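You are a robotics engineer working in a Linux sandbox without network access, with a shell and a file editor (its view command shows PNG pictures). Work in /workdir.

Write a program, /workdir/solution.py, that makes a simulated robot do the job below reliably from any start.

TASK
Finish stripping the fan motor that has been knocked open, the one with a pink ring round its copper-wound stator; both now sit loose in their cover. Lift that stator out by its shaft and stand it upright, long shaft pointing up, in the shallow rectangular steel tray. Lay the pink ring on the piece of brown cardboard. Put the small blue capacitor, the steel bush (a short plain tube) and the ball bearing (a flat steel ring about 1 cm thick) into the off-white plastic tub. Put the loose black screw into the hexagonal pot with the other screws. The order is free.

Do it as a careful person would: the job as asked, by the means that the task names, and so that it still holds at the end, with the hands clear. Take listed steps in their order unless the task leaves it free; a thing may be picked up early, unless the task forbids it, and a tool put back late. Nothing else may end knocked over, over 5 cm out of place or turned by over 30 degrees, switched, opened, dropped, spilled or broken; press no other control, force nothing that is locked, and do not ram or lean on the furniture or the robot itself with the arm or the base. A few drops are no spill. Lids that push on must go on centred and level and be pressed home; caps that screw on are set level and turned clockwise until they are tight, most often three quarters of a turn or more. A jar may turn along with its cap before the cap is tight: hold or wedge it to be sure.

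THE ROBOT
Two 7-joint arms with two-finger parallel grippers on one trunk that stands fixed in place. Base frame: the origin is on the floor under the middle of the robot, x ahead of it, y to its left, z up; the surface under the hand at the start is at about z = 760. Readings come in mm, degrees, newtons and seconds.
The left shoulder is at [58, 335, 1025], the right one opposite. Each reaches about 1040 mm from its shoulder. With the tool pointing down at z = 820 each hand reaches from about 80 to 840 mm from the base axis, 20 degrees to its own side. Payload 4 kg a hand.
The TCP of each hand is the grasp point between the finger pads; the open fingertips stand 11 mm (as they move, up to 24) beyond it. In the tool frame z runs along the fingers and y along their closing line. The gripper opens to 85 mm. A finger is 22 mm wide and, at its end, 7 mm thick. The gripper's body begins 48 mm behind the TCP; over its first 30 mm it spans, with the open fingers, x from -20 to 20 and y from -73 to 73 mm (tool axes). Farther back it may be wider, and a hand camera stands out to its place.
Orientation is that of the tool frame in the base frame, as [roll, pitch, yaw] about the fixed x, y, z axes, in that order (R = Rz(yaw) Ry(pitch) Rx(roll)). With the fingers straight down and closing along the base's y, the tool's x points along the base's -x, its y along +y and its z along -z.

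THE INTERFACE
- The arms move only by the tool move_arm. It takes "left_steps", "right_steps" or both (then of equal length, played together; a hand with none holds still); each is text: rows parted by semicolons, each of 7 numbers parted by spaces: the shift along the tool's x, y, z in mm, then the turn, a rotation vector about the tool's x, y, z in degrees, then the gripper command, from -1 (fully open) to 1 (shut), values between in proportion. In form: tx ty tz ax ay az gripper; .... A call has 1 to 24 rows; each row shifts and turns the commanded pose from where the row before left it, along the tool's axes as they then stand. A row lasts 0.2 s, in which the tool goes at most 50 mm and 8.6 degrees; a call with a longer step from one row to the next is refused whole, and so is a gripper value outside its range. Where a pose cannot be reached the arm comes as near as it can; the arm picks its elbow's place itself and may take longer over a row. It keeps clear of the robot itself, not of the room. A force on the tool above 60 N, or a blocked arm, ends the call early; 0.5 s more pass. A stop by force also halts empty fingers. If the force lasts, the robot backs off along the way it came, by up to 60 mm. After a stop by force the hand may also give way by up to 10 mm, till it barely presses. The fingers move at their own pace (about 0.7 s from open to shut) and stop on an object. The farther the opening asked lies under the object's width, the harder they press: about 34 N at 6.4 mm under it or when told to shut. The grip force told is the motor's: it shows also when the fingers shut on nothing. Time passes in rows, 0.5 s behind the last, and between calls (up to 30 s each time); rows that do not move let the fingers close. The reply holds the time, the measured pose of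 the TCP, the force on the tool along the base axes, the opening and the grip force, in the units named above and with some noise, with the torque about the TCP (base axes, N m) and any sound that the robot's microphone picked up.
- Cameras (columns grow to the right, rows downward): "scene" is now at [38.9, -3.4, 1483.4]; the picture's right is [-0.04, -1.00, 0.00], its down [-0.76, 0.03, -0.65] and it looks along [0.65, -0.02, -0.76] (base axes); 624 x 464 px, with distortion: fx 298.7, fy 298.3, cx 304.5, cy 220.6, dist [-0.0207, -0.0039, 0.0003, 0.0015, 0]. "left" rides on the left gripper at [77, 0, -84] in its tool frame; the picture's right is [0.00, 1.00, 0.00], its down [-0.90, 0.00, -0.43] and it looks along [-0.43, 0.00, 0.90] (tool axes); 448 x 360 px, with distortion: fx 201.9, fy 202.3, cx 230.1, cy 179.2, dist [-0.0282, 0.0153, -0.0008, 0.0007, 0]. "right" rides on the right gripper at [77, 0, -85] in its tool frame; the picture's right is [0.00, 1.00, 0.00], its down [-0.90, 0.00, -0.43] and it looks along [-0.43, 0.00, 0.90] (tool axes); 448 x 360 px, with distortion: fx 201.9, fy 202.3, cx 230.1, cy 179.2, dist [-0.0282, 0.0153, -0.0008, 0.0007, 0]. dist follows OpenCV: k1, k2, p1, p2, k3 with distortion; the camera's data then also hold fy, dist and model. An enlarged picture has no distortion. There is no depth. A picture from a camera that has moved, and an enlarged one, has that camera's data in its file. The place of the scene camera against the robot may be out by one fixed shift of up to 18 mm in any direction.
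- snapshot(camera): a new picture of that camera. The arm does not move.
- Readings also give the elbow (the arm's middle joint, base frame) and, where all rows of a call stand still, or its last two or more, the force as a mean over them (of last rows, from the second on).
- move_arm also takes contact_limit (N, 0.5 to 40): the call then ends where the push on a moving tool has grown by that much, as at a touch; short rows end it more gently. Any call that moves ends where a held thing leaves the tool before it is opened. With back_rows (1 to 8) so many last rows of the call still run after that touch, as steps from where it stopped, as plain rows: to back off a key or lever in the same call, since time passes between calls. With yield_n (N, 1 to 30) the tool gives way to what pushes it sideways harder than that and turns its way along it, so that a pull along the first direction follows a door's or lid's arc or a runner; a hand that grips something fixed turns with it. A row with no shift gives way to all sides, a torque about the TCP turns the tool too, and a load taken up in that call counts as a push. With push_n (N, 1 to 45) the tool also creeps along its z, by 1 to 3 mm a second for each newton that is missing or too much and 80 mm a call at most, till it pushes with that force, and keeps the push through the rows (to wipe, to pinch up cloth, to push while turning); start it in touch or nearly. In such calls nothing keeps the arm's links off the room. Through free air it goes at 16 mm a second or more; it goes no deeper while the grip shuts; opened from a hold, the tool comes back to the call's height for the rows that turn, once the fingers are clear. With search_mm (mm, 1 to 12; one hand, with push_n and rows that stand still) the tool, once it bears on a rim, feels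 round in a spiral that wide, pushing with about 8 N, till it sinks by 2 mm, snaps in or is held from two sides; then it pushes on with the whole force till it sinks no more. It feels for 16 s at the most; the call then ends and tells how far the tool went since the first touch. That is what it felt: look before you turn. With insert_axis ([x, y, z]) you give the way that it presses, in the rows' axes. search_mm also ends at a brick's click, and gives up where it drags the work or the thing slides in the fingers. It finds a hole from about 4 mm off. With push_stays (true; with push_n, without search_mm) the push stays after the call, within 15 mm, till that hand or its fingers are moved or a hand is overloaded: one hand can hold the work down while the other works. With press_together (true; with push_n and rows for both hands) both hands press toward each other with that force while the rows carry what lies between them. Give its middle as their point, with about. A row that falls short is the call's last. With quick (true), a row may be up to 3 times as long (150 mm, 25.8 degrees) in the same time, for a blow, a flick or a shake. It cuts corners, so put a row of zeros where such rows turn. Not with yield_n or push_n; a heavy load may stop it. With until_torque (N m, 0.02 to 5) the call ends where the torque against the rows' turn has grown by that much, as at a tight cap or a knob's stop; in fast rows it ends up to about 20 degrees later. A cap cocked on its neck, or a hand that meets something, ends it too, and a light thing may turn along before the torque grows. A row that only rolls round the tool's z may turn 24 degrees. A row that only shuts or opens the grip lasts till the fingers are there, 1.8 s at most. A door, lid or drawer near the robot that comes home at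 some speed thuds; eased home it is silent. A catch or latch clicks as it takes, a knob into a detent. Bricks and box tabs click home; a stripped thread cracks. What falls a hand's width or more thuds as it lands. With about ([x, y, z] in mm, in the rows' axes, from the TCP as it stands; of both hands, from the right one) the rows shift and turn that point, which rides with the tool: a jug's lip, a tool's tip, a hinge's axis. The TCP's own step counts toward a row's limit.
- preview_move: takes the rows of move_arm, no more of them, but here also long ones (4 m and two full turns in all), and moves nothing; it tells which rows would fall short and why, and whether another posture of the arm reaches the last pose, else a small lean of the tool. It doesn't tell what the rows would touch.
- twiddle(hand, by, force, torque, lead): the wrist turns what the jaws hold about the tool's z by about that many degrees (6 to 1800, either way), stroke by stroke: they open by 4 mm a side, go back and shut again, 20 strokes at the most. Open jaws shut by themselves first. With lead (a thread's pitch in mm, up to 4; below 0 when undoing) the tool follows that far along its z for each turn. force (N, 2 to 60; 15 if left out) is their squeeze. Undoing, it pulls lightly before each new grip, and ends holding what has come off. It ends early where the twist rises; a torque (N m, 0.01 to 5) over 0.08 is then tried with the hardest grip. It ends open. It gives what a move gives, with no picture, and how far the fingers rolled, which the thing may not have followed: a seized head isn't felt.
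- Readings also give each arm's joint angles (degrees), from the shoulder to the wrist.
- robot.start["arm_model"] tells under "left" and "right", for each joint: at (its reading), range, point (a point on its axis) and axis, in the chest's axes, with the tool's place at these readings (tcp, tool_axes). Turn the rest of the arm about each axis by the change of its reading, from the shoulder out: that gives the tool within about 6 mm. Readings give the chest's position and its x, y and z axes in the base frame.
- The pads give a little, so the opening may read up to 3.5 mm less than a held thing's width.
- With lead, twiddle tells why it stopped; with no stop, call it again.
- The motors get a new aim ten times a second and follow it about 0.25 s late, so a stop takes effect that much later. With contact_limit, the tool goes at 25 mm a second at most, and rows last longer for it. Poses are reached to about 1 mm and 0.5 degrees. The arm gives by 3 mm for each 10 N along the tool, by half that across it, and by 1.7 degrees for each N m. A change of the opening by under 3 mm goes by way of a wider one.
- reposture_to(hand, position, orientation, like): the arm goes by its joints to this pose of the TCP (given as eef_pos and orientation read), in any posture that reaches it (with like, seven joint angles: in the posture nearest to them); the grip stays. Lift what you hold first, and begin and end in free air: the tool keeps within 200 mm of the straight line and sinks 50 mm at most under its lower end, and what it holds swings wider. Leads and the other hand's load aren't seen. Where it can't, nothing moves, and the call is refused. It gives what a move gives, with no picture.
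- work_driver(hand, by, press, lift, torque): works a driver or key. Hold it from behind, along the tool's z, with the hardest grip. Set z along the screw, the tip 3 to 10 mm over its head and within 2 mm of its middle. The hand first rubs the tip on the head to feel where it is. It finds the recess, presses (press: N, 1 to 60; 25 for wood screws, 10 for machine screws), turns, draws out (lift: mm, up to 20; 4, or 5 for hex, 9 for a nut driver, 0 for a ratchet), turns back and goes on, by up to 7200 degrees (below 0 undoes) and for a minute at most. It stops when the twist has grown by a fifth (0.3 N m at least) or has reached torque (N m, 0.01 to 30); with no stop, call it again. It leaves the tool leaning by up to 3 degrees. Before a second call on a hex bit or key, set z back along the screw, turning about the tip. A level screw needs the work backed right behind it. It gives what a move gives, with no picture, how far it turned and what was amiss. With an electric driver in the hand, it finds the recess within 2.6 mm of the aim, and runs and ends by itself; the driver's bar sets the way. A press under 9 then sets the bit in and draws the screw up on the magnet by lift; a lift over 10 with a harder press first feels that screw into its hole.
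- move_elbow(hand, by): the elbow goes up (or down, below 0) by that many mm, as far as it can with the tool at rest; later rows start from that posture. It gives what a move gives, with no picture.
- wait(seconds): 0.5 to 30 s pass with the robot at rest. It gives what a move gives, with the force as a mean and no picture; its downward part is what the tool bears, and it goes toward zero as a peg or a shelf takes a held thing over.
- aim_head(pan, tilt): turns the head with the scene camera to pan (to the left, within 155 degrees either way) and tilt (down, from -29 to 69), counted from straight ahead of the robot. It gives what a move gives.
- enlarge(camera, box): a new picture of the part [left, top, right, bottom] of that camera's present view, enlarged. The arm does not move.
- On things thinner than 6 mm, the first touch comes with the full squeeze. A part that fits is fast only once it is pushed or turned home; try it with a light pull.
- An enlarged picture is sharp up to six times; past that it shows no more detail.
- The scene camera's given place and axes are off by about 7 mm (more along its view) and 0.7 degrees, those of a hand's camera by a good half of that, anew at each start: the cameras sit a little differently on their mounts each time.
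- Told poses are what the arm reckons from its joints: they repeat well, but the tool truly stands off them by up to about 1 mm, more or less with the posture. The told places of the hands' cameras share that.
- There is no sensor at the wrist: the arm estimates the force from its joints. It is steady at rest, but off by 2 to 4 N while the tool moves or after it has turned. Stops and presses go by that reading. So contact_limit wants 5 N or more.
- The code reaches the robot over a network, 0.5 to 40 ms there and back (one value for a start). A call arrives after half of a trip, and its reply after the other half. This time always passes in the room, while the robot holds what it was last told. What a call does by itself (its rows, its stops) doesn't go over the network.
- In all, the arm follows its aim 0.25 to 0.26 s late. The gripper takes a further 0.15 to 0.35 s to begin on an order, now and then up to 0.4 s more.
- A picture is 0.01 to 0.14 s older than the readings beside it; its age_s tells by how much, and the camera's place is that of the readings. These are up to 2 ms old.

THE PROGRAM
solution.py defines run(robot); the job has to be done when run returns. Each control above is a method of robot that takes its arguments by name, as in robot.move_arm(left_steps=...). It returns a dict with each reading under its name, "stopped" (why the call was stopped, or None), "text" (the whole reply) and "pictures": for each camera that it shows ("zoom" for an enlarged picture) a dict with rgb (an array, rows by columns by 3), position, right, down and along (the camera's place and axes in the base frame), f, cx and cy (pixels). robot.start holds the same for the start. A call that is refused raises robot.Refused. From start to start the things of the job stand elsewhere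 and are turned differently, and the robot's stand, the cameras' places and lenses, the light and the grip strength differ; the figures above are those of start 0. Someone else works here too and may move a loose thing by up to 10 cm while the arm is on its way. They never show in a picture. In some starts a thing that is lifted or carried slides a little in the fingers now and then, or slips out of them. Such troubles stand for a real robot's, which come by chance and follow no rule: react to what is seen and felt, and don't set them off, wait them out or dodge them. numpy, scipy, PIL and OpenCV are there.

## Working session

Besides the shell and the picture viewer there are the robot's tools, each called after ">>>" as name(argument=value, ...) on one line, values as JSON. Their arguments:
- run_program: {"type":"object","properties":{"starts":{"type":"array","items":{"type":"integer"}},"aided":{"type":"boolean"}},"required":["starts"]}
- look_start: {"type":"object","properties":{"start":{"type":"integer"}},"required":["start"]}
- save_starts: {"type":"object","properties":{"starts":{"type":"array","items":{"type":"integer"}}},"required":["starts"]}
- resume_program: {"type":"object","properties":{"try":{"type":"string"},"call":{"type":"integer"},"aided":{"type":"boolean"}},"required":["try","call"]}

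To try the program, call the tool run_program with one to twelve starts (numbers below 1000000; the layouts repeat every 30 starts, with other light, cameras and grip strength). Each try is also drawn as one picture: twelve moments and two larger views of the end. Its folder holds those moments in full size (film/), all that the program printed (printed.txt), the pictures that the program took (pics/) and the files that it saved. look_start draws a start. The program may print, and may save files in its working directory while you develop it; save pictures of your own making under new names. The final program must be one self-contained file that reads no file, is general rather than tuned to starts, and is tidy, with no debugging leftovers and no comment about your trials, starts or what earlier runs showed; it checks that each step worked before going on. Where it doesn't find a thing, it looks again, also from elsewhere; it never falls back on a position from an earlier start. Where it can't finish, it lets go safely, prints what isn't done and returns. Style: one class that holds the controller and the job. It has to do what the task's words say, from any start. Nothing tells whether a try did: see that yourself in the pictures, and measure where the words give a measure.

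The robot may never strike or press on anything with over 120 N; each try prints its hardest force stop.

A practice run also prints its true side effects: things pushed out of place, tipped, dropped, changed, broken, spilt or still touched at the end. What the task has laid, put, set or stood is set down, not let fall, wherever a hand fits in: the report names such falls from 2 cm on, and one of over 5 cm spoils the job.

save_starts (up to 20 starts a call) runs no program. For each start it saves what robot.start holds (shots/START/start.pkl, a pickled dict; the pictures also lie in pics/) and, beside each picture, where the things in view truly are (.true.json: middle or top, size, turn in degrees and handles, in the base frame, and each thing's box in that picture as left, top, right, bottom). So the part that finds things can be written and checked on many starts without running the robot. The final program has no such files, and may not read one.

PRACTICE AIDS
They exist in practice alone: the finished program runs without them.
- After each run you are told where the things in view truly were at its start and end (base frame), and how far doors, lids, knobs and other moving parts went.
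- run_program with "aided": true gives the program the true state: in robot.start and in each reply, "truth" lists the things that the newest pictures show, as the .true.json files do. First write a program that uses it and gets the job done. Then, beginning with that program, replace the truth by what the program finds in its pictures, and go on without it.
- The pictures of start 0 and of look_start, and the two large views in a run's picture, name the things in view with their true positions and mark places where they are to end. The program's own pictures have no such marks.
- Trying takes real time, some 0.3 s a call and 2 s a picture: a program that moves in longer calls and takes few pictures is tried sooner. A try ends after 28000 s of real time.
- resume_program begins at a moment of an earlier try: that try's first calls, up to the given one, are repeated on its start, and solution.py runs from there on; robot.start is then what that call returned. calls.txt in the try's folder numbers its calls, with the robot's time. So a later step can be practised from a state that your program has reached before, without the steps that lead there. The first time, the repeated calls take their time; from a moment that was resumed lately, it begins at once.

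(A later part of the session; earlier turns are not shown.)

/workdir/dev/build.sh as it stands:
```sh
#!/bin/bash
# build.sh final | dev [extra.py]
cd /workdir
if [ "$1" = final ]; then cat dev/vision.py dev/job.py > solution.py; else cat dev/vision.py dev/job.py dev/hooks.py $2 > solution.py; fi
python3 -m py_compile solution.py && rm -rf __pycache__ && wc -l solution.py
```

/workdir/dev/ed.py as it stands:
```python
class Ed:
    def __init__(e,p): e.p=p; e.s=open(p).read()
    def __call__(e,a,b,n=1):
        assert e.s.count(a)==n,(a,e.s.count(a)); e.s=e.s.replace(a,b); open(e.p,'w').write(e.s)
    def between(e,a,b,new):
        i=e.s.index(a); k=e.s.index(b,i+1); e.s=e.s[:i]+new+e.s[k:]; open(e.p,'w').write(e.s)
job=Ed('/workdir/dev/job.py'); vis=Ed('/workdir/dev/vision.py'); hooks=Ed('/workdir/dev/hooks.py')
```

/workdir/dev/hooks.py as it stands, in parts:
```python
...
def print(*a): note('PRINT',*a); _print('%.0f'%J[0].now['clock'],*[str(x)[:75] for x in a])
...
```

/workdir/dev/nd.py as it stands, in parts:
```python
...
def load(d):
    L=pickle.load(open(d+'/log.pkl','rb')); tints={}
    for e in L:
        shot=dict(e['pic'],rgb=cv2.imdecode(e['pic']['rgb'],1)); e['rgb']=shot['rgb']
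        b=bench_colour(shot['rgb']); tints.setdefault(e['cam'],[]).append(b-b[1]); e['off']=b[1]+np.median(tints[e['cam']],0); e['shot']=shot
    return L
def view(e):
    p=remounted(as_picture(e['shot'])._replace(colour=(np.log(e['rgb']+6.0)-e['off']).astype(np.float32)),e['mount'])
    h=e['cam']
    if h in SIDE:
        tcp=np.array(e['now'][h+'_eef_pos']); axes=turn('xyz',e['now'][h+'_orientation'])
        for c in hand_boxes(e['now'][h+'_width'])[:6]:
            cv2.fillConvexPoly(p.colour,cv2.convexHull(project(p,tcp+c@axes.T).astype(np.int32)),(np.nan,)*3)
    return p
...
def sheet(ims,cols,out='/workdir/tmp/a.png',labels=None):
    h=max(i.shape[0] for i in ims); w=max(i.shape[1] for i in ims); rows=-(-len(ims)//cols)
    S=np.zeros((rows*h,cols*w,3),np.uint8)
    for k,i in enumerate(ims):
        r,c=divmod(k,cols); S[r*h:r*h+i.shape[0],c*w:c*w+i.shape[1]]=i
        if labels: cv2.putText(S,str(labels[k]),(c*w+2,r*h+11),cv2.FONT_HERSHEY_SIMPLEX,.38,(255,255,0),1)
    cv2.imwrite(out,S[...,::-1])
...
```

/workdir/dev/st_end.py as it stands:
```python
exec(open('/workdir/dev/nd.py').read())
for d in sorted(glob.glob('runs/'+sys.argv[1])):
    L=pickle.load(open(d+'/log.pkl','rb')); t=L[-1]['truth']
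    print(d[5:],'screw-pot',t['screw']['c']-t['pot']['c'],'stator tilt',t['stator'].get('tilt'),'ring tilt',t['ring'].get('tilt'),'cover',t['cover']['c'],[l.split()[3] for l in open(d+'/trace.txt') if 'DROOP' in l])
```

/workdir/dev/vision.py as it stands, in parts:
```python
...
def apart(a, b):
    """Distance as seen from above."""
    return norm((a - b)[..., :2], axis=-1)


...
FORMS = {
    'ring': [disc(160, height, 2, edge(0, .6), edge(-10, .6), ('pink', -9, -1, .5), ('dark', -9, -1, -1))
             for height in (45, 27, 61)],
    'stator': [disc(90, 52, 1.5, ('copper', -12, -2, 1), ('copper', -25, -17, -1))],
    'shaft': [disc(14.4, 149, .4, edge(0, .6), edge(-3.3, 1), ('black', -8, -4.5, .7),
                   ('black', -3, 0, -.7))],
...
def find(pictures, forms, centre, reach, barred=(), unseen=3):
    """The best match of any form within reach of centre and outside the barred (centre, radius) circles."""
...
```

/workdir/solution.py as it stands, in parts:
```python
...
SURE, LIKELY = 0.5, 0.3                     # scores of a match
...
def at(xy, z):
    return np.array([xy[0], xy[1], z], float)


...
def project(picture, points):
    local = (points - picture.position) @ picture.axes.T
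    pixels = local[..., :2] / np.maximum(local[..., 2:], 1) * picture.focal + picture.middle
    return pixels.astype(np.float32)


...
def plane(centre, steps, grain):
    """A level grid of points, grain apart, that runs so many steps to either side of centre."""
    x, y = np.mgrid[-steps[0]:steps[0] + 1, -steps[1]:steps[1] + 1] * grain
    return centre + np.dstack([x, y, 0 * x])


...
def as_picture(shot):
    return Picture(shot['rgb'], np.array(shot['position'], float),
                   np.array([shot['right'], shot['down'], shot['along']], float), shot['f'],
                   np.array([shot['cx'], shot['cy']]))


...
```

```bash
cd /workdir; grep -v '^ *[0-9.]*     ' runs/024_start58/trace.txt | awk '$1>310' | grep -i 'cardboard\|LANDING\|FIT_RING\|DROOP' | cut -c1-150; echo; awk '$1>126 && $1<150' runs/024_start59/trace.txt | cut -c1-200; python3 dev/st_end.py '024_*' | cut -c1-45 | tr '\n' ';'
```

```text
 319.9 FIND cardboard look #49 score 0.87 [824.3 123.7 765. ] yaw 24 (200, 130) off 0.5 err [-0.7 -0.3]
 323.2 FIT_RING (array([450.3,  24.7, 820.6]), 'lean 0.0') 0.0s
 337.2 DROOP 33 5.3 tilt 6
 337.2 PLAN_LANDING (array([760.2,  86.1, 789.7]), array([180. , -43.1, -60.1])) 0.2s
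 341.5 DROOP 37 5.9 tilt 6
 341.5 FIND cardboard glance #54 score 0.48 [784.8 144.7 765. ] yaw 111 (200, 130) off 44.7 err [-40.2  20.7]
 341.5 FIND cardboard glance #55 score 0.48 [784.2 144.5 765. ] yaw 111 (200, 130) off 0.7 err [-40.8  20.5]
 341.5 PLAN_LANDING (array([718.2, 111.9, 789.7]), array([180. , -43.1, -64.3])) 0.2s
 363.2 FIND cardboard look #56 score 0.75 [823.8 123.7 765. ] yaw 24 (200, 130) off 44.3 err [-1.2 -0.3]
 364.9 FIND cardboard look #57 score 0.76 [824.3 123.8 765. ] yaw 24 (200, 130) off 0.5 err [-0.7 -0.2]
 366.9 FIT_RING (array([788.8, 138.1, 789.9]), 'lean 0.0') 0.0s

 128.1     move_a pick/reach_for l [645.2, 288.3, 784.3] F [0.2, 0.1, 0.1] w 49.1 0.0 q [-16  60 -42  73  42  62 -27] Ez 1236 
 129.9     move_a close_on/grip l [645.2, 288.3, 784.5] F [0.1, 0.2, 1.1] w 32.5 39.9 q [-16  60 -42  73  42  62 -27] Ez 1237 
 132.0 HELD bearing [645. 289. 765.] [645. 289. 880.] tilt 0 ('in hand', array([ 0.1, -0.1, 18.8]))
 132.0     move_a stow/deliver l [644.9, 288.9, 898.8] F [-0.2, -0.6, -1.4] w 32.5 40.2 q [-16  52 -46  66  36  75 -23] Ez 1285 
 135.5 MOVED tub [420. 423. 803.] [437. 406. 803.] tilt 0
 135.5 HELD bearing [645. 289. 880.] [436. 395. 780.] tilt 89 ('in hand', array([ -1.9,  23.1, 125.1]))
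 135.5     move_a stow/deliver l [423.3, 438.4, 898.9] F [-0.4, -1.8, -1.0] w 0.0 32.1 q [-54  34 -40 102   7  60 -61] Ez 1378 STOP stopped in row 13 (left hand): the held thing left the tool; the com
 135.5 PRINT the bearing has left the fingers
 136.6     move_a let_go/grip l [423.4, 438.3, 898.9] F [-0.4, -1.8, -0.3] w 8.0 0.1 q [-54  34 -40 102   7  60 -61] Ez 1378 
 138.1     move_a let_go/rise l [423.4, 438.6, 1000.0] F [-0.8, -1.5, -0.5] w 8.0 0.0 q [-56  26 -43  92   3  77 -60] Ez 1405 
 139.6     move_a stow/grip l [423.4, 438.1, 1000.0] F [-0.6, -1.4, -1.4] w 85.2 0.0 q [-56  26 -43  92   2  77 -60] Ez 1405 
 142.3     move_a hover/travel l [365.0, 407.8, 999.9] F [2.5, 1.4, -0.4] w 85.2 0.1 q [-72  -5 -52 120  -7  52   9] Ez 1443 
 142.3 FIND tub look #25 score 0.82 [436.6 406.7 847. ] yaw -5 (106, 106) off 23.5 err [-0.4  0.7]
 143.6     move_a hover/travel l [380.8, 394.5, 999.9] F [0.6, 0.4, -0.5] w 85.2 0.1 q [-70  -2 -55 118  -3  51   4] Ez 1445 
 143.6 FIND tub look #26 score 0.80 [437.2 406.3 847. ] yaw -5 (106, 106) off 0.7 err [0.2 0.3]
 143.6 UNLIKE 1221 0.0s
 144.4     move_a stow/grip l [380.6, 394.8, 1000.0] F [0.6, 0.3, -0.3] w 85.2 0.0 q [-70  -2 -55 118  -3  51   5] Ez 1445 
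 145.1     move_a hover/travel l [380.6, 394.8, 1000.0] F [0.6, 0.4, -0.4] w 85.2 0.1 q [-70  -2 -55 118  -3  51   5] Ez 1445 
 145.1 FIND tub look #27 score 0.81 [437.  406.2 847. ] yaw -5 (106, 106) off 0.1 err [0.  0.2]
 145.1 UNLIKE 0 0.0s
 146.8     move_a hover/travel l [355.4, 246.2, 1000.2] F [0.8, 0.0, -0.7] w 85.2 0.0 q [-57 -10 -61 121 -14  53  19] Ez 1438 
 146.8 FIND bush look #28 score 0.71 [412.1 229.9 780. ] yaw -8 (32, 32) off 2.0 err [ 0.1 -0.1]
 146.8 CHOOSE_GRIP (array([412.1, 229.9, 790.7]), array([180. ,   0. , -15.9]), 46) 0.1s
 148.6     move_a pick/grip l [355.5, 246.5, 1000.1] F [1.2, -1.0, -0.4] w 46.4 0.0 q [-57 -10 -61 121 -14  53  19] Ez 1438 
024_start50 screw-pot [3. 1. 8.] stator tilt ;024_start51 screw-pot [-1.  1.  9.] stator ti;024_start52 screw-pot [-1.  0.  9.] stator ti;024_start53 screw-pot [-1. -2.  5.] stator ti;024_start54 screw-pot [3. 2. 8.] stator tilt ;024_start55 screw-pot [-1.  0.  6.] stator ti;024_start56 screw-pot [-2. -1.  9.] stator ti;024_start57 screw-pot [-3.  1.  9.] stator ti;024_start58 screw-pot [-2.  2.  7.] stator ti;024_start59 screw-pot [-4.  3.  8.] stator ti;
```

```bash
cd /workdir; cat > dev/ev_goal.py <<'E'
exec(open('/workdir/dev/nd.py').read())
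r=np.random.default_rng(0); S={}
for d in sorted(glob.glob('runs/01[39]_*')+glob.glob('runs/02[04]_*')):
    L=load(d); last=None
    for i,e in enumerate(L):
        if 'carry' in e['label'] and e['label'][-1]=='glance' and e['finds']:
            k,s,pl,yaw,c,reach=e['finds'][0]
            if apart(c,e['truth'][k]['c'])>10: continue
            v=view(e); wide=find([v],FORMS[k],c,110,unseen=.7); near=find([v],FORMS[k],c,6,unseen=.7); fake=[]
            for a in np.arange(0,6.28,1.05)+r.uniform(0,1):
                fake.append(find([v],FORMS[k],c+70*np.array([np.cos(a),np.sin(a),0]),6,unseen=.7).score)
            S.setdefault(k,[]).append((wide.score,near.score,apart(wide.place,c),*(wide.score-np.array(fake))))
np.set_printoptions(precision=2)
for k,v in S.items():
    v=np.array(v); print(k,len(v),'wide',np.percentile(v[:,0],[0,50,100]),'gain unmoved',np.sort(v[:,0]-v[:,1])[-8:],'off',v[np.argsort(v[:,0]-v[:,1])[-8:],2].round(),'gain moved',np.percentile(v[:,3:],[0,5,10,25,50]))
E
python3 dev/ev_goal.py
```

```text
tray 43 wide [0.61 0.71 0.77] gain unmoved [0.   0.   0.   0.01 0.02 0.02 0.03 0.04] off [ 2.  2.  1.  9. 21. 11. 21. 29.] gain moved [0.25 0.32 0.37 0.44 0.52]
cardboard 40 wide [0.45 0.72 0.82] gain unmoved [0.   0.   0.   0.   0.01 0.01 0.02 0.03] off [ 2.  4.  3.  7.  8. 32. 24. 45.] gain moved [0.18 0.27 0.32 0.38 0.45]
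```

```bash
cd /workdir; cat > tmp/e.py <<'E'
exec(open('dev/ed.py').read())
job("""            if found.score < LIKELY or apart(found.place, target.place) < 35:     # so flat a view is rough
""","""            unmoved = find([self.view], [target.form], target.place, 6, unseen=.7)
            if found.score < max(LIKELY, unmoved.score + .11):      # so flat a view is rough
""")
E
python3 tmp/e.py; dev/build.sh final; cp solution.py dev/solution_025.py; awk 'length>110' solution.py
```

```text
1050 solution.py
```

>>> run_program(starts=[61,63,67,70,73,77,80,84,86,88])

```text
start 61: the program ran to its end; ended at 383 s after 223 calls; force stops 0; side effects: none; picture: runs/025_start61/film.png
truly, at the start (base frame, mm): burnt fan stator middle [450.0, -20.0, 837.0], turned -90.0 degrees; parts tray top [834.0, 434.0, 764.0], turned 102.0 degrees; old fan rotor ring middle [450.0, -20.0, 792.0], turned -90.0 degrees; cardboard piece middle [902.0, 105.0, 762.0], turned -12.0 degrees; old capacitor middle [663.0, 215.0, 770.0], turned 159.0 degrees; plastic tub middle [493.0, 316.0, 803.0], turned 82.0 degrees; steel bush middle [484.0, 176.0, 770.0], turned 161.0 degrees; ball bearing middle [687.0, 268.0, 765.0], turned -157.0 degrees; thick cover screw middle [469.0, -338.0, 765.0], turned -110.0 degrees; hexagonal pot middle [607.0, -15.0, 780.0], turned -84.0 degrees; slot insulating paper middle [600.0, 362.0, 760.0], its own corners [[555.0, 377.0, 760.0], [595.0, 314.0, 760.0], [646.0, 347.0, 760.0], [605.0, 410.0, 760.0]], 100% lying open; leather wallet middle [572.0, 462.0, 774.0], turned -104.0 degrees; rewound fan bottom cover middle [450.0, -20.0, 778.0], turned -90.0 degrees; long screwdriver middle [502.0, -162.0, 773.0],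 turned 41.0 degrees; rewound fan stator middle [490.0, 620.0, 837.0], turned -90.0 degrees; long-nose pliers handle middle [493.0, -232.0, 764.0], turned to 24.0 degrees (shut 0.0, open 24.0)
truly, at the end (base frame, mm): burnt fan stator middle [833.0, 434.0, 836.0], turned -25.0 degrees; parts tray top [834.0, 434.0, 764.0], turned 102.0 degrees; old fan rotor ring middle [903.0, 103.0, 777.0], turned -75.0 degrees; cardboard piece middle [902.0, 105.0, 762.0], turned -12.0 degrees; old capacitor middle [515.0, 312.0, 780.0], turned 176.0 degrees; plastic tub middle [493.0, 314.0, 803.0], turned 82.0 degrees; steel bush middle [485.0, 334.0, 779.0], turned 113.0 degrees; ball bearing middle [486.0, 302.0, 769.0], turned -140.0 degrees; hexagonal pot middle [607.0, -15.0, 780.0], turned -84.0 degrees; bunch of burnt copper wire middle [546.0, -441.0, 879.0], turned 180.0 degrees; rewound fan stator middle [490.0, 620.0, 837.0], turned -90.0 degrees; bunch of burnt copper wire middle [546.0, -403.0, 879.0], turned 90.0 degrees; winding wire spool middle [486.0, -591.0, 787.0], turned -90.0 degrees; bunch of burnt copper wire middle [584.0, -441.0, 879.0], turned -90.0 degrees; winder crank middle [563.0, -424.0, 867.0], turned to 0.0 degrees (shut 0.0, open 360.0); burnt fan bottom cover middle [490.0, 620.0, 778.0], turned -70.0 degrees
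truly, parts that move: long-nose pliers handle turns from 0 (shut) to 24 (open) degrees: 24 at the start, 24 to 24 on the way, 24 at the end; winder crank turns from 0 (shut) to 360 (open) degrees: 0 at the start, 0 to 0 on the way, 0 at the end; combination pliers handle turns from 0 (shut) to 32 (open) degrees: 0 at the start, 0 to 0 on the way, 0 at the end
Done.

start 63: the program ran to its end; ended at 390 s after 223 calls; force stops 0; side effects: none; picture: runs/025_start63/film.png
truly, at the start (base frame, mm): burnt fan stator middle [450.0, 30.0, 837.0], turned -90.0 degrees; parts tray top [751.0, 467.0, 764.0], turned 94.0 degrees; old fan rotor ring middle [450.0, 30.0, 792.0], turned -90.0 degrees; cardboard piece middle [843.0, 170.0, 762.0], turned -9.0 degrees; old capacitor middle [591.0, 236.0, 770.0], turned -143.0 degrees; plastic tub middle [418.0, 301.0, 803.0], turned -91.0 degrees; steel bush middle [421.0, 196.0, 770.0], turned 80.0 degrees; ball bearing middle [669.0, 303.0, 765.0], turned 110.0 degrees; thick cover screw middle [469.0, -288.0, 765.0], turned -110.0 degrees; hexagonal pot middle [607.0, 35.0, 780.0], turned -84.0 degrees; leather wallet middle [572.0, 512.0, 774.0], turned -104.0 degrees; slot insulating paper middle [600.0, 412.0, 760.0], its own corners [[555.0, 427.0, 760.0], [595.0, 364.0, 760.0], [646.0, 397.0, 760.0], [605.0, 460.0, 760.0]], 100% lying open; rewound fan bottom cover middle [450.0, 30.0, 778.0], turned -90.0 degrees; long screwdriver middle [502.0, -112.0, 773.0], turned 41.0 degrees; rewound fan stator middle [490.0, 670.0, 837.0], turned -90.0 degrees; burnt fan bottom cover middle [490.0, 670.0, 778.0], turned -70.0 degrees
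truly, at the end (base frame, mm): burnt fan stator middle [751.0, 467.0, 836.0], turned -24.0 degrees; parts tray top [751.0, 467.0, 764.0], turned 94.0 degrees; old fan rotor ring middle [847.0, 166.0, 777.0], turned -77.0 degrees; cardboard piece middle [843.0, 170.0, 762.0], turned -9.0 degrees; old capacitor middle [438.0, 304.0, 780.0], turned -176.0 degrees; plastic tub middle [417.0, 302.0, 803.0], turned -90.0 degrees; steel bush middle [410.0, 325.0, 779.0], turned 72.0 degrees; ball bearing middle [411.0, 293.0, 769.0], turned 173.0 degrees; hexagonal pot middle [607.0, 35.0, 780.0], turned -84.0 degrees; winding wire spool middle [486.0, -541.0, 787.0], turned -90.0 degrees; rewound fan stator middle [490.0, 670.0, 837.0], turned -90.0 degrees; bunch of burnt copper wire middle [546.0, -391.0, 879.0], turned 180.0 degrees; steel pin middle [422.0, -511.0, 762.0], turned 60.0 degrees; burnt fan bottom cover middle [490.0, 670.0, 778.0], turned -70.0 degrees; bunch of burnt copper wire middle [584.0, -391.0, 879.0], turned -90.0 degrees; bunch of burnt copper wire middle [546.0, -353.0, 879.0], turned 90.0 degrees
truly, parts that move: long-nose pliers handle turns from 0 (shut) to 24 (open) degrees: 24 at the start, 24 to 24 on the way, 24 at the end; winder crank turns from 0 (shut) to 360 (open) degrees: 0 at the start, 0 to 0 on the way, 0 at the end; combination pliers handle turns from 0 (shut) to 32 (open) degrees: 0 at the start, 0 to 0 on the way, 0 at the end
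Done.

start 67: the program ran to its end; ended at 428 s after 244 calls; force stops 0; side effects: none; picture: runs/025_start67/film.png
truly, at the start (base frame, mm): burnt fan stator middle [450.0, -20.0, 837.0], turned -90.0 degrees; parts tray top [844.0, 402.0, 764.0], turned -141.0 degrees; old fan rotor ring middle [450.0, -20.0, 792.0], turned -90.0 degrees; cardboard piece middle [888.0, 105.0, 762.0], turned 106.0 degrees; old capacitor middle [750.0, 236.0, 770.0], turned -130.0 degrees; plastic tub middle [432.0, 295.0, 803.0], turned 14.0 degrees; steel bush middle [593.0, 275.0, 770.0], turned 10.0 degrees; ball bearing middle [469.0, 150.0, 765.0], turned -74.0 degrees; thick cover screw middle [469.0, -338.0, 765.0], turned -110.0 degrees; hexagonal pot middle [607.0, -15.0, 780.0], turned -84.0 degrees; rewound fan bottom cover middle [450.0, -20.0, 778.0], turned -90.0 degrees; long screwdriver middle [502.0, -162.0, 773.0], turned 41.0 degrees; long-nose pliers handle middle [493.0, -232.0, 764.0], turned to 24.0 degrees (shut 0.0, open 24.0); bunch of burnt copper wire middle [546.0, -403.0, 879.0], turned 90.0 degrees; claw hammer middle [476.0, -287.0, 784.0], turned -162.0 degrees; long-nose pliers middle [529.0, -238.0, 764.0], turned 68.0 degrees
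truly, at the end (base frame, mm): burnt fan stator middle [843.0, 402.0, 836.0], turned -23.0 degrees; parts tray top [844.0, 402.0, 764.0], turned -141.0 degrees; old fan rotor ring middle [890.0, 104.0, 777.0], turned -88.0 degrees; cardboard piece middle [888.0, 105.0, 762.0], turned 106.0 degrees; old capacitor middle [452.0, 287.0, 780.0], turned 176.0 degrees; plastic tub middle [432.0, 295.0, 803.0], turned 14.0 degrees; steel bush middle [428.0, 314.0, 774.0], turned -53.0 degrees; ball bearing middle [421.0, 277.0, 769.0], turned 7.0 degrees; hexagonal pot middle [607.0, -15.0, 780.0], turned -84.0 degrees; bunch of burnt copper wire middle [546.0, -441.0, 879.0], turned 180.0 degrees; bunch of burnt copper wire middle [546.0, -403.0, 879.0], turned 90.0 degrees; rewound fan stator middle [490.0, 620.0, 837.0], turned -90.0 degrees; winding wire spool middle [486.0, -591.0, 787.0], turned -90.0 degrees; bunch of burnt copper wire middle [584.0, -441.0, 879.0], turned -90.0 degrees; winder crank middle [563.0, -424.0, 867.0], turned to 0.0 degrees (shut 0.0, open 360.0); steel pin middle [422.0, -561.0, 762.0], turned 60.0 degrees
truly, parts that move: long-nose pliers handle turns from 0 (shut) to 24 (open) degrees: 24 at the start, 24 to 24 on the way, 24 at the end; winder crank turns from 0 (shut) to 360 (open) degrees: 0 at the start, 0 to 0 on the way, 0 at the end; combination pliers handle turns from 0 (shut) to 32 (open) degrees: 0 at the start, 0 to 0 on the way, 0 at the end
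the ring droops in the fingers
Done.

start 70: the program ran to its end; ended at 416 s after 233 calls; force stops 0; side effects: none; picture: runs/025_start70/film.png
truly, at the start (base frame, mm): burnt fan stator middle [500.0, -70.0, 837.0], turned -90.0 degrees; parts tray top [844.0, 372.0, 764.0], turned -166.0 degrees; old fan rotor ring middle [500.0, -70.0, 792.0], turned -90.0 degrees; cardboard piece middle [948.0, 173.0, 762.0], turned -8.0 degrees; old capacitor middle [621.0, 249.0, 770.0], turned -164.0 degrees; plastic tub middle [498.0, 222.0, 803.0], turned 23.0 degrees; steel bush middle [474.0, 95.0, 770.0], turned -54.0 degrees; ball bearing middle [629.0, 117.0, 765.0], turned -59.0 degrees; thick cover screw middle [519.0, -388.0, 765.0], turned -110.0 degrees; hexagonal pot middle [657.0, -65.0, 780.0], turned -84.0 degrees; rewound fan bottom cover middle [500.0, -70.0, 778.0], turned -90.0 degrees; long screwdriver middle [552.0, -212.0, 773.0], turned 41.0 degrees; long-nose pliers handle middle [543.0, -282.0, 764.0], turned to 24.0 degrees (shut 0.0, open 24.0); claw hammer middle [526.0, -337.0, 784.0], turned -162.0 degrees; long-nose pliers middle [579.0, -288.0, 764.0], turned 68.0 degrees; short screwdriver middle [676.0, -152.0, 770.0], turned 52.0 degrees
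truly, at the end (base frame, mm): burnt fan stator middle [843.0, 369.0, 836.0], turned 11.0 degrees; parts tray top [844.0, 372.0, 764.0], turned -166.0 degrees; old fan rotor ring middle [939.0, 171.0, 777.0], turned -57.0 degrees; cardboard piece middle [948.0, 173.0, 762.0], turned -9.0 degrees; old capacitor middle [518.0, 214.0, 779.0], turned 169.0 degrees; plastic tub middle [498.0, 222.0, 803.0], turned 22.0 degrees; steel bush middle [492.0, 248.0, 779.0], turned -83.0 degrees; ball bearing middle [485.0, 215.0, 769.0], turned 20.0 degrees; hexagonal pot middle [657.0, -65.0, 780.0], turned -84.0 degrees; bunch of burnt copper wire middle [596.0, -491.0, 879.0], turned -180.0 degrees; bunch of burnt copper wire middle [596.0, -453.0, 879.0], turned 90.0 degrees; rewound fan stator middle [540.0, 570.0, 837.0], turned -90.0 degrees; winder crank middle [613.0, -474.0, 867.0], turned to 0.0 degrees (shut 0.0, open 360.0); bunch of burnt copper wire middle [634.0, -491.0, 879.0], turned -90.0 degrees; winding wire middle [469.0, -558.0, 761.0]; steel pin middle [473.0, -611.0, 762.0], turned 60.0 degrees
truly, parts that move: long-nose pliers handle turns from 0 (shut) to 24 (open) degrees: 24 at the start, 24 to 24 on the way, 24 at the end; winder crank turns from 0 (shut) to 360 (open) degrees: 0 at the start, 0 to 0 on the way, 0 at the end; combination pliers handle turns from 0 (shut) to 32 (open) degrees: 0 at the start, 0 to 0 on the way, 0 at the end
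the stator has left the fingers
the ring has left the fingers
Done.

start 73: the program ran to its end; ended at 413 s after 232 calls; force stops 0; side effects: none; picture: runs/025_start73/film.png
truly, at the start (base frame, mm): burnt fan stator middle [500.0, -70.0, 837.0], turned -90.0 degrees; parts tray top [913.0, 341.0, 764.0], turned -72.0 degrees; old fan rotor ring middle [500.0, -70.0, 792.0], turned -90.0 degrees; cardboard piece middle [937.0, 33.0, 762.0], turned -164.0 degrees; old capacitor middle [512.0, 81.0, 770.0], turned -100.0 degrees; plastic tub middle [516.0, 243.0, 803.0], turned 98.0 degrees; steel bush middle [525.0, 142.0, 770.0], turned 144.0 degrees; ball bearing middle [631.0, 117.0, 765.0], turned -98.0 degrees; thick cover screw middle [519.0, -388.0, 765.0], turned -110.0 degrees; hexagonal pot middle [657.0, -65.0, 780.0], turned -84.0 degrees; rewound fan bottom cover middle [500.0, -70.0, 778.0], turned -90.0 degrees; long screwdriver middle [552.0, -212.0, 773.0], turned 41.0 degrees; long-nose pliers handle middle [543.0, -282.0, 764.0], turned to 24.0 degrees (shut 0.0, open 24.0); short screwdriver middle [675.0, -152.0, 770.0], turned 52.0 degrees; claw hammer middle [526.0, -337.0, 784.0], turned -162.0 degrees; long-nose pliers middle [579.0, -288.0, 764.0], turned 68.0 degrees
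truly, at the end (base frame, mm): burnt fan stator middle [915.0, 341.0, 836.0], turned -22.0 degrees; parts tray top [913.0, 341.0, 764.0], turned -72.0 degrees; old fan rotor ring middle [922.0, 34.0, 777.0], turned -57.0 degrees; cardboard piece middle [936.0, 33.0, 762.0], turned -164.0 degrees; old capacitor middle [538.0, 241.0, 779.0], turned -17.0 degrees; plastic tub middle [516.0, 245.0, 803.0], turned 98.0 degrees; steel bush middle [509.0, 274.0, 779.0], turned -166.0 degrees; ball bearing middle [506.0, 234.0, 769.0], turned -14.0 degrees; hexagonal pot middle [657.0, -65.0, 780.0], turned -84.0 degrees; bunch of burnt copper wire middle [596.0, -491.0, 879.0], turned 180.0 degrees; bunch of burnt copper wire middle [596.0, -453.0, 879.0], turned 90.0 degrees; rewound fan stator middle [540.0, 570.0, 837.0], turned -90.0 degrees; winder crank middle [613.0, -474.0, 867.0], turned to 0.0 degrees (shut 0.0, open 360.0); bunch of burnt copper wire middle [634.0, -491.0, 879.0], turned -90.0 degrees; winding wire middle [469.0, -558.0, 761.0]; steel pin middle [472.0, -611.0, 762.0], turned 60.0 degrees
truly, parts that move: long-nose pliers handle turns from 0 (shut) to 24 (open) degrees: 24 at the start, 24 to 24 on the way, 24 at the end; winder crank turns from 0 (shut) to 360 (open) degrees: 0 at the start, 0 to 0 on the way, 0 at the end; combination pliers handle turns from 0 (shut) to 32 (open) degrees: 0 at the start, 0 to 0 on the way, 0 at the end
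Done.

start 77: the program ran to its end; ended at 396 s after 225 calls; force stops 0; side effects: none; picture: runs/025_start77/film.png
truly, at the start (base frame, mm): burnt fan stator middle [500.0, -70.0, 837.0], turned -90.0 degrees; parts tray top [930.0, 297.0, 764.0], turned -157.0 degrees; old fan rotor ring middle [500.0, -70.0, 792.0], turned -90.0 degrees; cardboard piece middle [922.0, 72.0, 762.0], turned 10.0 degrees; old capacitor middle [641.0, 223.0, 770.0], turned 109.0 degrees; plastic tub middle [510.0, 252.0, 803.0], turned 160.0 degrees; steel bush middle [631.0, 167.0, 770.0], turned 88.0 degrees; ball bearing middle [607.0, 116.0, 765.0], turned 96.0 degrees; thick cover screw middle [519.0, -388.0, 765.0], turned -110.0 degrees; hexagonal pot middle [657.0, -65.0, 780.0], turned -84.0 degrees; rewound fan bottom cover middle [500.0, -70.0, 778.0], turned -90.0 degrees; long screwdriver middle [552.0, -212.0, 773.0], turned 41.0 degrees; long-nose pliers handle middle [543.0, -282.0, 764.0], turned to 24.0 degrees (shut 0.0, open 24.0); short screwdriver middle [675.0, -152.0, 770.0], turned 52.0 degrees; claw hammer middle [526.0, -337.0, 784.0], turned -162.0 degrees; long-nose pliers middle [579.0, -288.0, 764.0], turned 68.0 degrees
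truly, at the end (base frame, mm): burnt fan stator middle [921.0, 291.0, 836.0], turned -25.0 degrees; parts tray top [930.0, 297.0, 764.0], turned -157.0 degrees; old fan rotor ring middle [916.0, 75.0, 777.0], turned -68.0 degrees; cardboard piece middle [922.0, 72.0, 762.0], turned 10.0 degrees; old capacitor middle [530.0, 247.0, 781.0], turned 177.0 degrees; plastic tub middle [509.0, 256.0, 803.0], turned 160.0 degrees; steel bush middle [499.0, 273.0, 780.0], turned 97.0 degrees; ball bearing middle [501.0, 246.0, 769.0], turned 121.0 degrees; hexagonal pot middle [657.0, -65.0, 780.0], turned -84.0 degrees; bunch of burnt copper wire middle [596.0, -491.0, 879.0], turned 180.0 degrees; bunch of burnt copper wire middle [596.0, -453.0, 879.0], turned 90.0 degrees; rewound fan stator middle [540.0, 570.0, 837.0], turned -90.0 degrees; winder crank middle [613.0, -474.0, 867.0], turned to 0.0 degrees (shut 0.0, open 360.0); bunch of burnt copper wire middle [634.0, -491.0, 879.0], turned -90.0 degrees; winding wire middle [469.0, -558.0, 761.0]; steel pin middle [472.0, -611.0, 762.0], turned 60.0 degrees
truly, parts that move: long-nose pliers handle turns from 0 (shut) to 24 (open) degrees: 24 at the start, 24 to 24 on the way, 24 at the end; winder crank turns from 0 (shut) to 360 (open) degrees: 0 at the start, 0 to 0 on the way, 0 at the end; combination pliers handle turns from 0 (shut) to 32 (open) degrees: 0 at the start, 0 to 0 on the way, 0 at the end
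Done.

start 80: the program ran to its end; ended at 391 s after 222 calls; force stops 0; side effects: none; picture: runs/025_start80/film.png
truly, at the start (base frame, mm): burnt fan stator middle [450.0, -70.0, 837.0], turned -90.0 degrees; parts tray top [792.0, 391.0, 764.0], turned 19.0 degrees; old fan rotor ring middle [450.0, -70.0, 792.0], turned -90.0 degrees; cardboard piece middle [873.0, 41.0, 762.0], turned 117.0 degrees; old capacitor middle [518.0, 204.0, 770.0], turned -6.0 degrees; plastic tub middle [423.0, 305.0, 803.0], turned 177.0 degrees; steel bush middle [422.0, 116.0, 770.0], turned -138.0 degrees; ball bearing middle [540.0, 156.0, 765.0], turned -8.0 degrees; thick cover screw middle [469.0, -388.0, 765.0], turned -110.0 degrees; hexagonal pot middle [607.0, -65.0, 780.0], turned -84.0 degrees; slot insulating paper middle [600.0, 312.0, 760.0], its own corners [[555.0, 327.0, 760.0], [595.0, 264.0, 760.0], [646.0, 297.0, 760.0], [605.0, 360.0, 760.0]], 100% lying open; leather wallet middle [572.0, 412.0, 774.0], turned -104.0 degrees; rewound fan bottom cover middle [450.0, -70.0, 778.0], turned -90.0 degrees; long screwdriver middle [502.0, -212.0, 773.0], turned 41.0 degrees; long-nose pliers handle middle [493.0, -282.0, 764.0], turned to 24.0 degrees (shut 0.0, open 24.0); short screwdriver middle [625.0, -152.0, 770.0], turned 52.0 degrees
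truly, at the end (base frame, mm): burnt fan stator middle [791.0, 390.0, 836.0], turned -25.0 degrees; parts tray top [792.0, 391.0, 764.0], turned 19.0 degrees; old fan rotor ring middle [874.0, 40.0, 777.0], turned -74.0 degrees; cardboard piece middle [873.0, 41.0, 762.0], turned 117.0 degrees; old capacitor middle [442.0, 310.0, 774.0], turned -23.0 degrees; plastic tub middle [423.0, 305.0, 803.0], turned 177.0 degrees; steel bush middle [406.0, 329.0, 779.0], turned -149.0 degrees; ball bearing middle [413.0, 291.0, 769.0], turned 98.0 degrees; hexagonal pot middle [607.0, -65.0, 780.0], turned -84.0 degrees; bunch of burnt copper wire middle [546.0, -491.0, 879.0], turned 180.0 degrees; bunch of burnt copper wire middle [546.0, -453.0, 879.0], turned 90.0 degrees; bunch of burnt copper wire middle [584.0, -491.0, 879.0], turned -90.0 degrees; winder crank middle [563.0, -474.0, 867.0], turned to 0.0 degrees (shut 0.0, open 360.0); bunch of burnt copper wire middle [584.0, -453.0, 879.0], turned 0.0 degrees; rewound fan stator middle [490.0, 570.0, 837.0], turned -90.0 degrees; winding wire spool middle [486.0, -641.0, 787.0], turned -90.0 degrees
truly, parts that move: long-nose pliers handle turns from 0 (shut) to 24 (open) degrees: 24 at the start, 24 to 24 on the way, 24 at the end; winder crank turns from 0 (shut) to 360 (open) degrees: 0 at the start, 0 to 0 on the way, 0 at the end; combination pliers handle turns from 0 (shut) to 32 (open) degrees: 0 at the start, 0 to 0 on the way, 0 at the end
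Done.

start 84: the program ran to its end; ended at 405 s after 238 calls; force stops 0; side effects: none; picture: runs/025_start84/film.png
truly, at the start (base frame, mm): burnt fan stator middle [450.0, -70.0, 837.0], turned -90.0 degrees; parts tray top [823.0, 328.0, 764.0], turned 102.0 degrees; old fan rotor ring middle [450.0, -70.0, 792.0], turned -90.0 degrees; cardboard piece middle [881.0, 67.0, 762.0], turned -58.0 degrees; old capacitor middle [650.0, 198.0, 770.0], turned -18.0 degrees; plastic tub middle [440.0, 227.0, 803.0], turned 8.0 degrees; steel bush middle [589.0, 112.0, 770.0], turned -119.0 degrees; ball bearing middle [478.0, 80.0, 765.0], turned -153.0 degrees; thick cover screw middle [469.0, -388.0, 765.0], turned -110.0 degrees; hexagonal pot middle [607.0, -65.0, 780.0], turned -84.0 degrees; long screwdriver middle [502.0, -212.0, 773.0], turned 41.0 degrees; rewound fan bottom cover middle [450.0, -70.0, 778.0], turned -90.0 degrees; long-nose pliers handle middle [493.0, -282.0, 764.0], turned to 24.0 degrees (shut 0.0, open 24.0); claw hammer middle [476.0, -337.0, 784.0], turned -162.0 degrees; long-nose pliers middle [529.0, -288.0, 764.0], turned 68.0 degrees; short screwdriver middle [625.0, -152.0, 770.0], turned 52.0 degrees
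truly, at the end (base frame, mm): burnt fan stator middle [821.0, 325.0, 836.0], turned -30.0 degrees; parts tray top [823.0, 328.0, 764.0], turned 102.0 degrees; old fan rotor ring middle [884.0, 65.0, 777.0], turned -73.0 degrees; cardboard piece middle [881.0, 67.0, 762.0], turned -58.0 degrees; old capacitor middle [460.0, 233.0, 774.0], turned -15.0 degrees; plastic tub middle [440.0, 228.0, 803.0], turned 8.0 degrees; steel bush middle [438.0, 258.0, 779.0], turned -179.0 degrees; ball bearing middle [423.0, 216.0, 769.0], turned -116.0 degrees; hexagonal pot middle [607.0, -65.0, 780.0], turned -84.0 degrees; bunch of burnt copper wire middle [546.0, -491.0, 879.0], turned 180.0 degrees; bunch of burnt copper wire middle [546.0, -453.0, 879.0], turned 90.0 degrees; bunch of burnt copper wire middle [584.0, -491.0, 879.0], turned -90.0 degrees; winder crank middle [563.0, -474.0, 867.0], turned to 0.0 degrees (shut 0.0, open 360.0); bunch of burnt copper wire middle [584.0, -453.0, 879.0], turned 0.0 degrees; rewound fan stator middle [490.0, 570.0, 837.0], turned -90.0 degrees; winding wire spool middle [486.0, -641.0, 787.0], turned -90.0 degrees
truly, parts that move: long-nose pliers handle turns from 0 (shut) to 24 (open) degrees: 24 at the start, 24 to 24 on the way, 24 at the end; winder crank turns from 0 (shut) to 360 (open) degrees: 0 at the start, 0 to 0 on the way, 0 at the end; combination pliers handle turns from 0 (shut) to 32 (open) degrees: 0 at the start, 0 to 0 on the way, 0 at the end
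the bearing is no longer where it was
Done.

start 86: the program ran to its end; ended at 387 s after 222 calls; force stops 0; side effects: none; picture: runs/025_start86/film.png
truly, at the start (base frame, mm): burnt fan stator middle [450.0, -20.0, 837.0], turned -90.0 degrees; parts tray top [852.0, 435.0, 764.0], turned -1.0 degrees; old fan rotor ring middle [450.0, -20.0, 792.0], turned -90.0 degrees; cardboard piece middle [894.0, 52.0, 762.0], turned 104.0 degrees; old capacitor middle [668.0, 181.0, 770.0], turned 147.0 degrees; plastic tub middle [414.0, 367.0, 803.0], turned -6.0 degrees; steel bush middle [592.0, 249.0, 770.0], turned -53.0 degrees; ball bearing middle [479.0, 136.0, 765.0], turned -126.0 degrees; thick cover screw middle [469.0, -338.0, 765.0], turned -110.0 degrees; hexagonal pot middle [607.0, -15.0, 780.0], turned -84.0 degrees; rewound fan bottom cover middle [450.0, -20.0, 778.0], turned -90.0 degrees; long screwdriver middle [502.0, -162.0, 773.0], turned 41.0 degrees; long-nose pliers handle middle [493.0, -232.0, 764.0], turned to 24.0 degrees (shut 0.0, open 24.0)
truly, at the end (base frame, mm): burnt fan stator middle [853.0, 434.0, 836.0], turned -21.0 degrees; parts tray top [852.0, 435.0, 764.0], turned -1.0 degrees; old fan rotor ring middle [894.0, 50.0, 777.0], turned -76.0 degrees; cardboard piece middle [894.0, 52.0, 762.0], turned 104.0 degrees; old capacitor middle [425.0, 381.0, 774.0], turned -168.0 degrees; plastic tub middle [414.0, 367.0, 803.0], turned -6.0 degrees; steel bush middle [402.0, 395.0, 779.0], turned -152.0 degrees; ball bearing middle [411.0, 348.0, 769.0], turned -21.0 degrees; hexagonal pot middle [607.0, -15.0, 780.0], turned -84.0 degrees; bunch of burnt copper wire middle [546.0, -441.0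, 879.0], turned 180.0 degrees; bunch of burnt copper wire middle [546.0, -403.0, 879.0], turned 90.0 degrees; rewound fan stator middle [490.0, 620.0, 837.0], turned -90.0 degrees; winding wire spool middle [486.0, -591.0, 787.0], turned -90.0 degrees; bunch of burnt copper wire middle [584.0, -441.0, 879.0], turned -90.0 degrees; winder crank middle [563.0, -424.0, 867.0], turned to 0.0 degrees (shut 0.0, open 360.0); burnt fan bottom cover middle [490.0, 620.0, 778.0], turned -70.0 degrees
truly, parts that move: long-nose pliers handle turns from 0 (shut) to 24 (open) degrees: 24 at the start, 24 to 24 on the way, 24 at the end; winder crank turns from 0 (shut) to 360 (open) degrees: 0 at the start, 0 to 0 on the way, 0 at the end; combination pliers handle turns from 0 (shut) to 32 (open) degrees: 0 at the start, 0 to 0 on the way, 0 at the end
Done.

start 88: the program ran to its end; ended at 377 s after 221 calls; force stops 0; side effects: none; picture: runs/025_start88/film.png
truly, at the start (base frame, mm): burnt fan stator middle [450.0, -20.0, 837.0], turned -90.0 degrees; parts tray top [739.0, 386.0, 764.0], turned 94.0 degrees; old fan rotor ring middle [450.0, -20.0, 792.0], turned -90.0 degrees; cardboard piece middle [825.0, 124.0, 762.0], turned 24.0 degrees; old capacitor middle [503.0, 141.0, 770.0], turned 149.0 degrees; plastic tub middle [474.0, 260.0, 803.0], turned -139.0 degrees; steel bush middle [417.0, 134.0, 770.0], turned -104.0 degrees; ball bearing middle [602.0, 242.0, 765.0], turned 97.0 degrees; thick cover screw middle [469.0, -338.0, 765.0], turned -110.0 degrees; hexagonal pot middle [607.0, -15.0, 780.0], turned -84.0 degrees; slot insulating paper middle [600.0, 362.0, 760.0], its own corners [[554.0, 377.0, 760.0],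 [595.0, 314.0, 760.0], [646.0, 347.0, 760.0], [605.0, 410.0, 760.0]], 100% lying open; leather wallet middle [572.0, 462.0, 774.0], turned -104.0 degrees; thin screwdriver middle [629.0, 74.0, 766.0], turned 37.0 degrees; rewound fan bottom cover middle [450.0, -20.0, 778.0], turned -90.0 degrees; long screwdriver middle [502.0, -162.0, 773.0], turned 41.0 degrees; parts tray middle [739.0, 386.0, 772.0], turned 94.0 degrees
truly, at the end (base frame, mm): burnt fan stator middle [739.0, 384.0, 836.0], turned -34.0 degrees; parts tray top [739.0, 386.0, 764.0], turned 94.0 degrees; old fan rotor ring middle [831.0, 118.0, 777.0], turned -77.0 degrees; cardboard piece middle [825.0, 124.0, 762.0], turned 24.0 degrees; old capacitor middle [497.0, 258.0, 780.0], turned -180.0 degrees; plastic tub middle [475.0, 262.0, 803.0], turned -139.0 degrees; steel bush middle [468.0, 284.0, 779.0], turned -145.0 degrees; ball bearing middle [467.0, 253.0, 769.0], turned 172.0 degrees; hexagonal pot middle [607.0, -15.0, 780.0], turned -84.0 degrees; bunch of burnt copper wire middle [546.0, -441.0, 879.0], turned -180.0 degrees; rewound fan stator middle [490.0, 620.0, 837.0], turned -90.0 degrees; bunch of burnt copper wire middle [546.0, -403.0, 879.0], turned 90.0 degrees; winding wire spool middle [486.0, -591.0, 787.0], turned -90.0 degrees; bunch of burnt copper wire middle [584.0, -441.0, 879.0], turned -90.0 degrees; winder crank middle [563.0, -424.0, 867.0], turned to 0.0 degrees (shut 0.0, open 360.0); steel pin middle [423.0, -561.0, 762.0], turned 60.0 degrees
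truly, parts that move: long-nose pliers handle turns from 0 (shut) to 24 (open) degrees: 24 at the start, 24 to 24 on the way, 24 at the end; winder crank turns from 0 (shut) to 360 (open) degrees: 0 at the start, 0 to 0 on the way, 0 at the end; combination pliers handle turns from 0 (shut) to 32 (open) degrees: 0 at the start, 0 to 0 on the way, 0 at the end
Done.
```

```bash
cd /workdir; cat > tmp/pot.py <<'E'
exec(open('/workdir/dev/nd.py').read())
POT={61:(607,-15),63:(607,35),67:(607,-15),70:(657,-65),73:(657,-65),77:(657,-65),80:(607,-65),84:(607,-65),86:(607,-15),88:(607,-15)}
rows=[[],[],[]];lab=[]
for s,p in POT.items():
    d='runs/025_start%d'%s; c=at(p,788); got=[]; al=[]
    for f in sorted(glob.glob(d+'/pics/*_zoom.json')):
        j=json.load(open(f)); j['rgb']=np.ascontiguousarray(cv2.imread(f[:-4]+'png')[...,::-1]); P=as_picture(j); al.append(P)
        if apart(P.position,c)<20 and P.position[2]>1050: got.append(P)
    P=got[-1]; rows[0].append(np.clip(cv2.remap(P.colour,project(P,plane(c,(68,68),.45)),None,cv2.INTER_CUBIC)*1.5,0,255).astype(np.uint8))
    for r,P in ((1,al[-1]),(2,al[-3])):
        h,w=P.colour.shape[:2]; m=int(min(h,w)*.42); rows[r].append(cv2.resize(P.colour[h//2-m:h//2+m,w//2-m:w//2+m],(137,137),interpolation=cv2.INTER_AREA))
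    lab.append(s)
ims=sum(rows,[]); lab=lab*3
for s,a,b in ((70,-26,-6),(84,20,26),(67,-14,-10)):
    for f in sorted(glob.glob('runs/025_start%d/pics/*_zoom.png'%s))[a:b]:
        im=cv2.imread(f)[...,::-1]; k=137/max(im.shape[:2]); ims.append(cv2.resize(im,None,fx=k,fy=k,interpolation=cv2.INTER_AREA)); lab.append('%d #%s'%(s,f.split('/')[-1][:3]))
sheet(ims,10,labels=lab)
E
python3 tmp/pot.py; cmp solution.py runs/025_start88/solution.py && echo "solution.py is the file that was tried"; grep -n -i 'truth\|open(\|pickle\|^import\|^from' solution.py
```

```text
solution.py is the file that was tried
6:from collections import namedtuple
7:from contextlib import suppress
8:from itertools import product
10:import cv2
11:import numpy as np
12:from numpy.linalg import norm
13:from scipy.ndimage import gaussian_filter1d
14:from scipy.optimize import least_squares
15:from scipy.spatial.transform import Rotation
```

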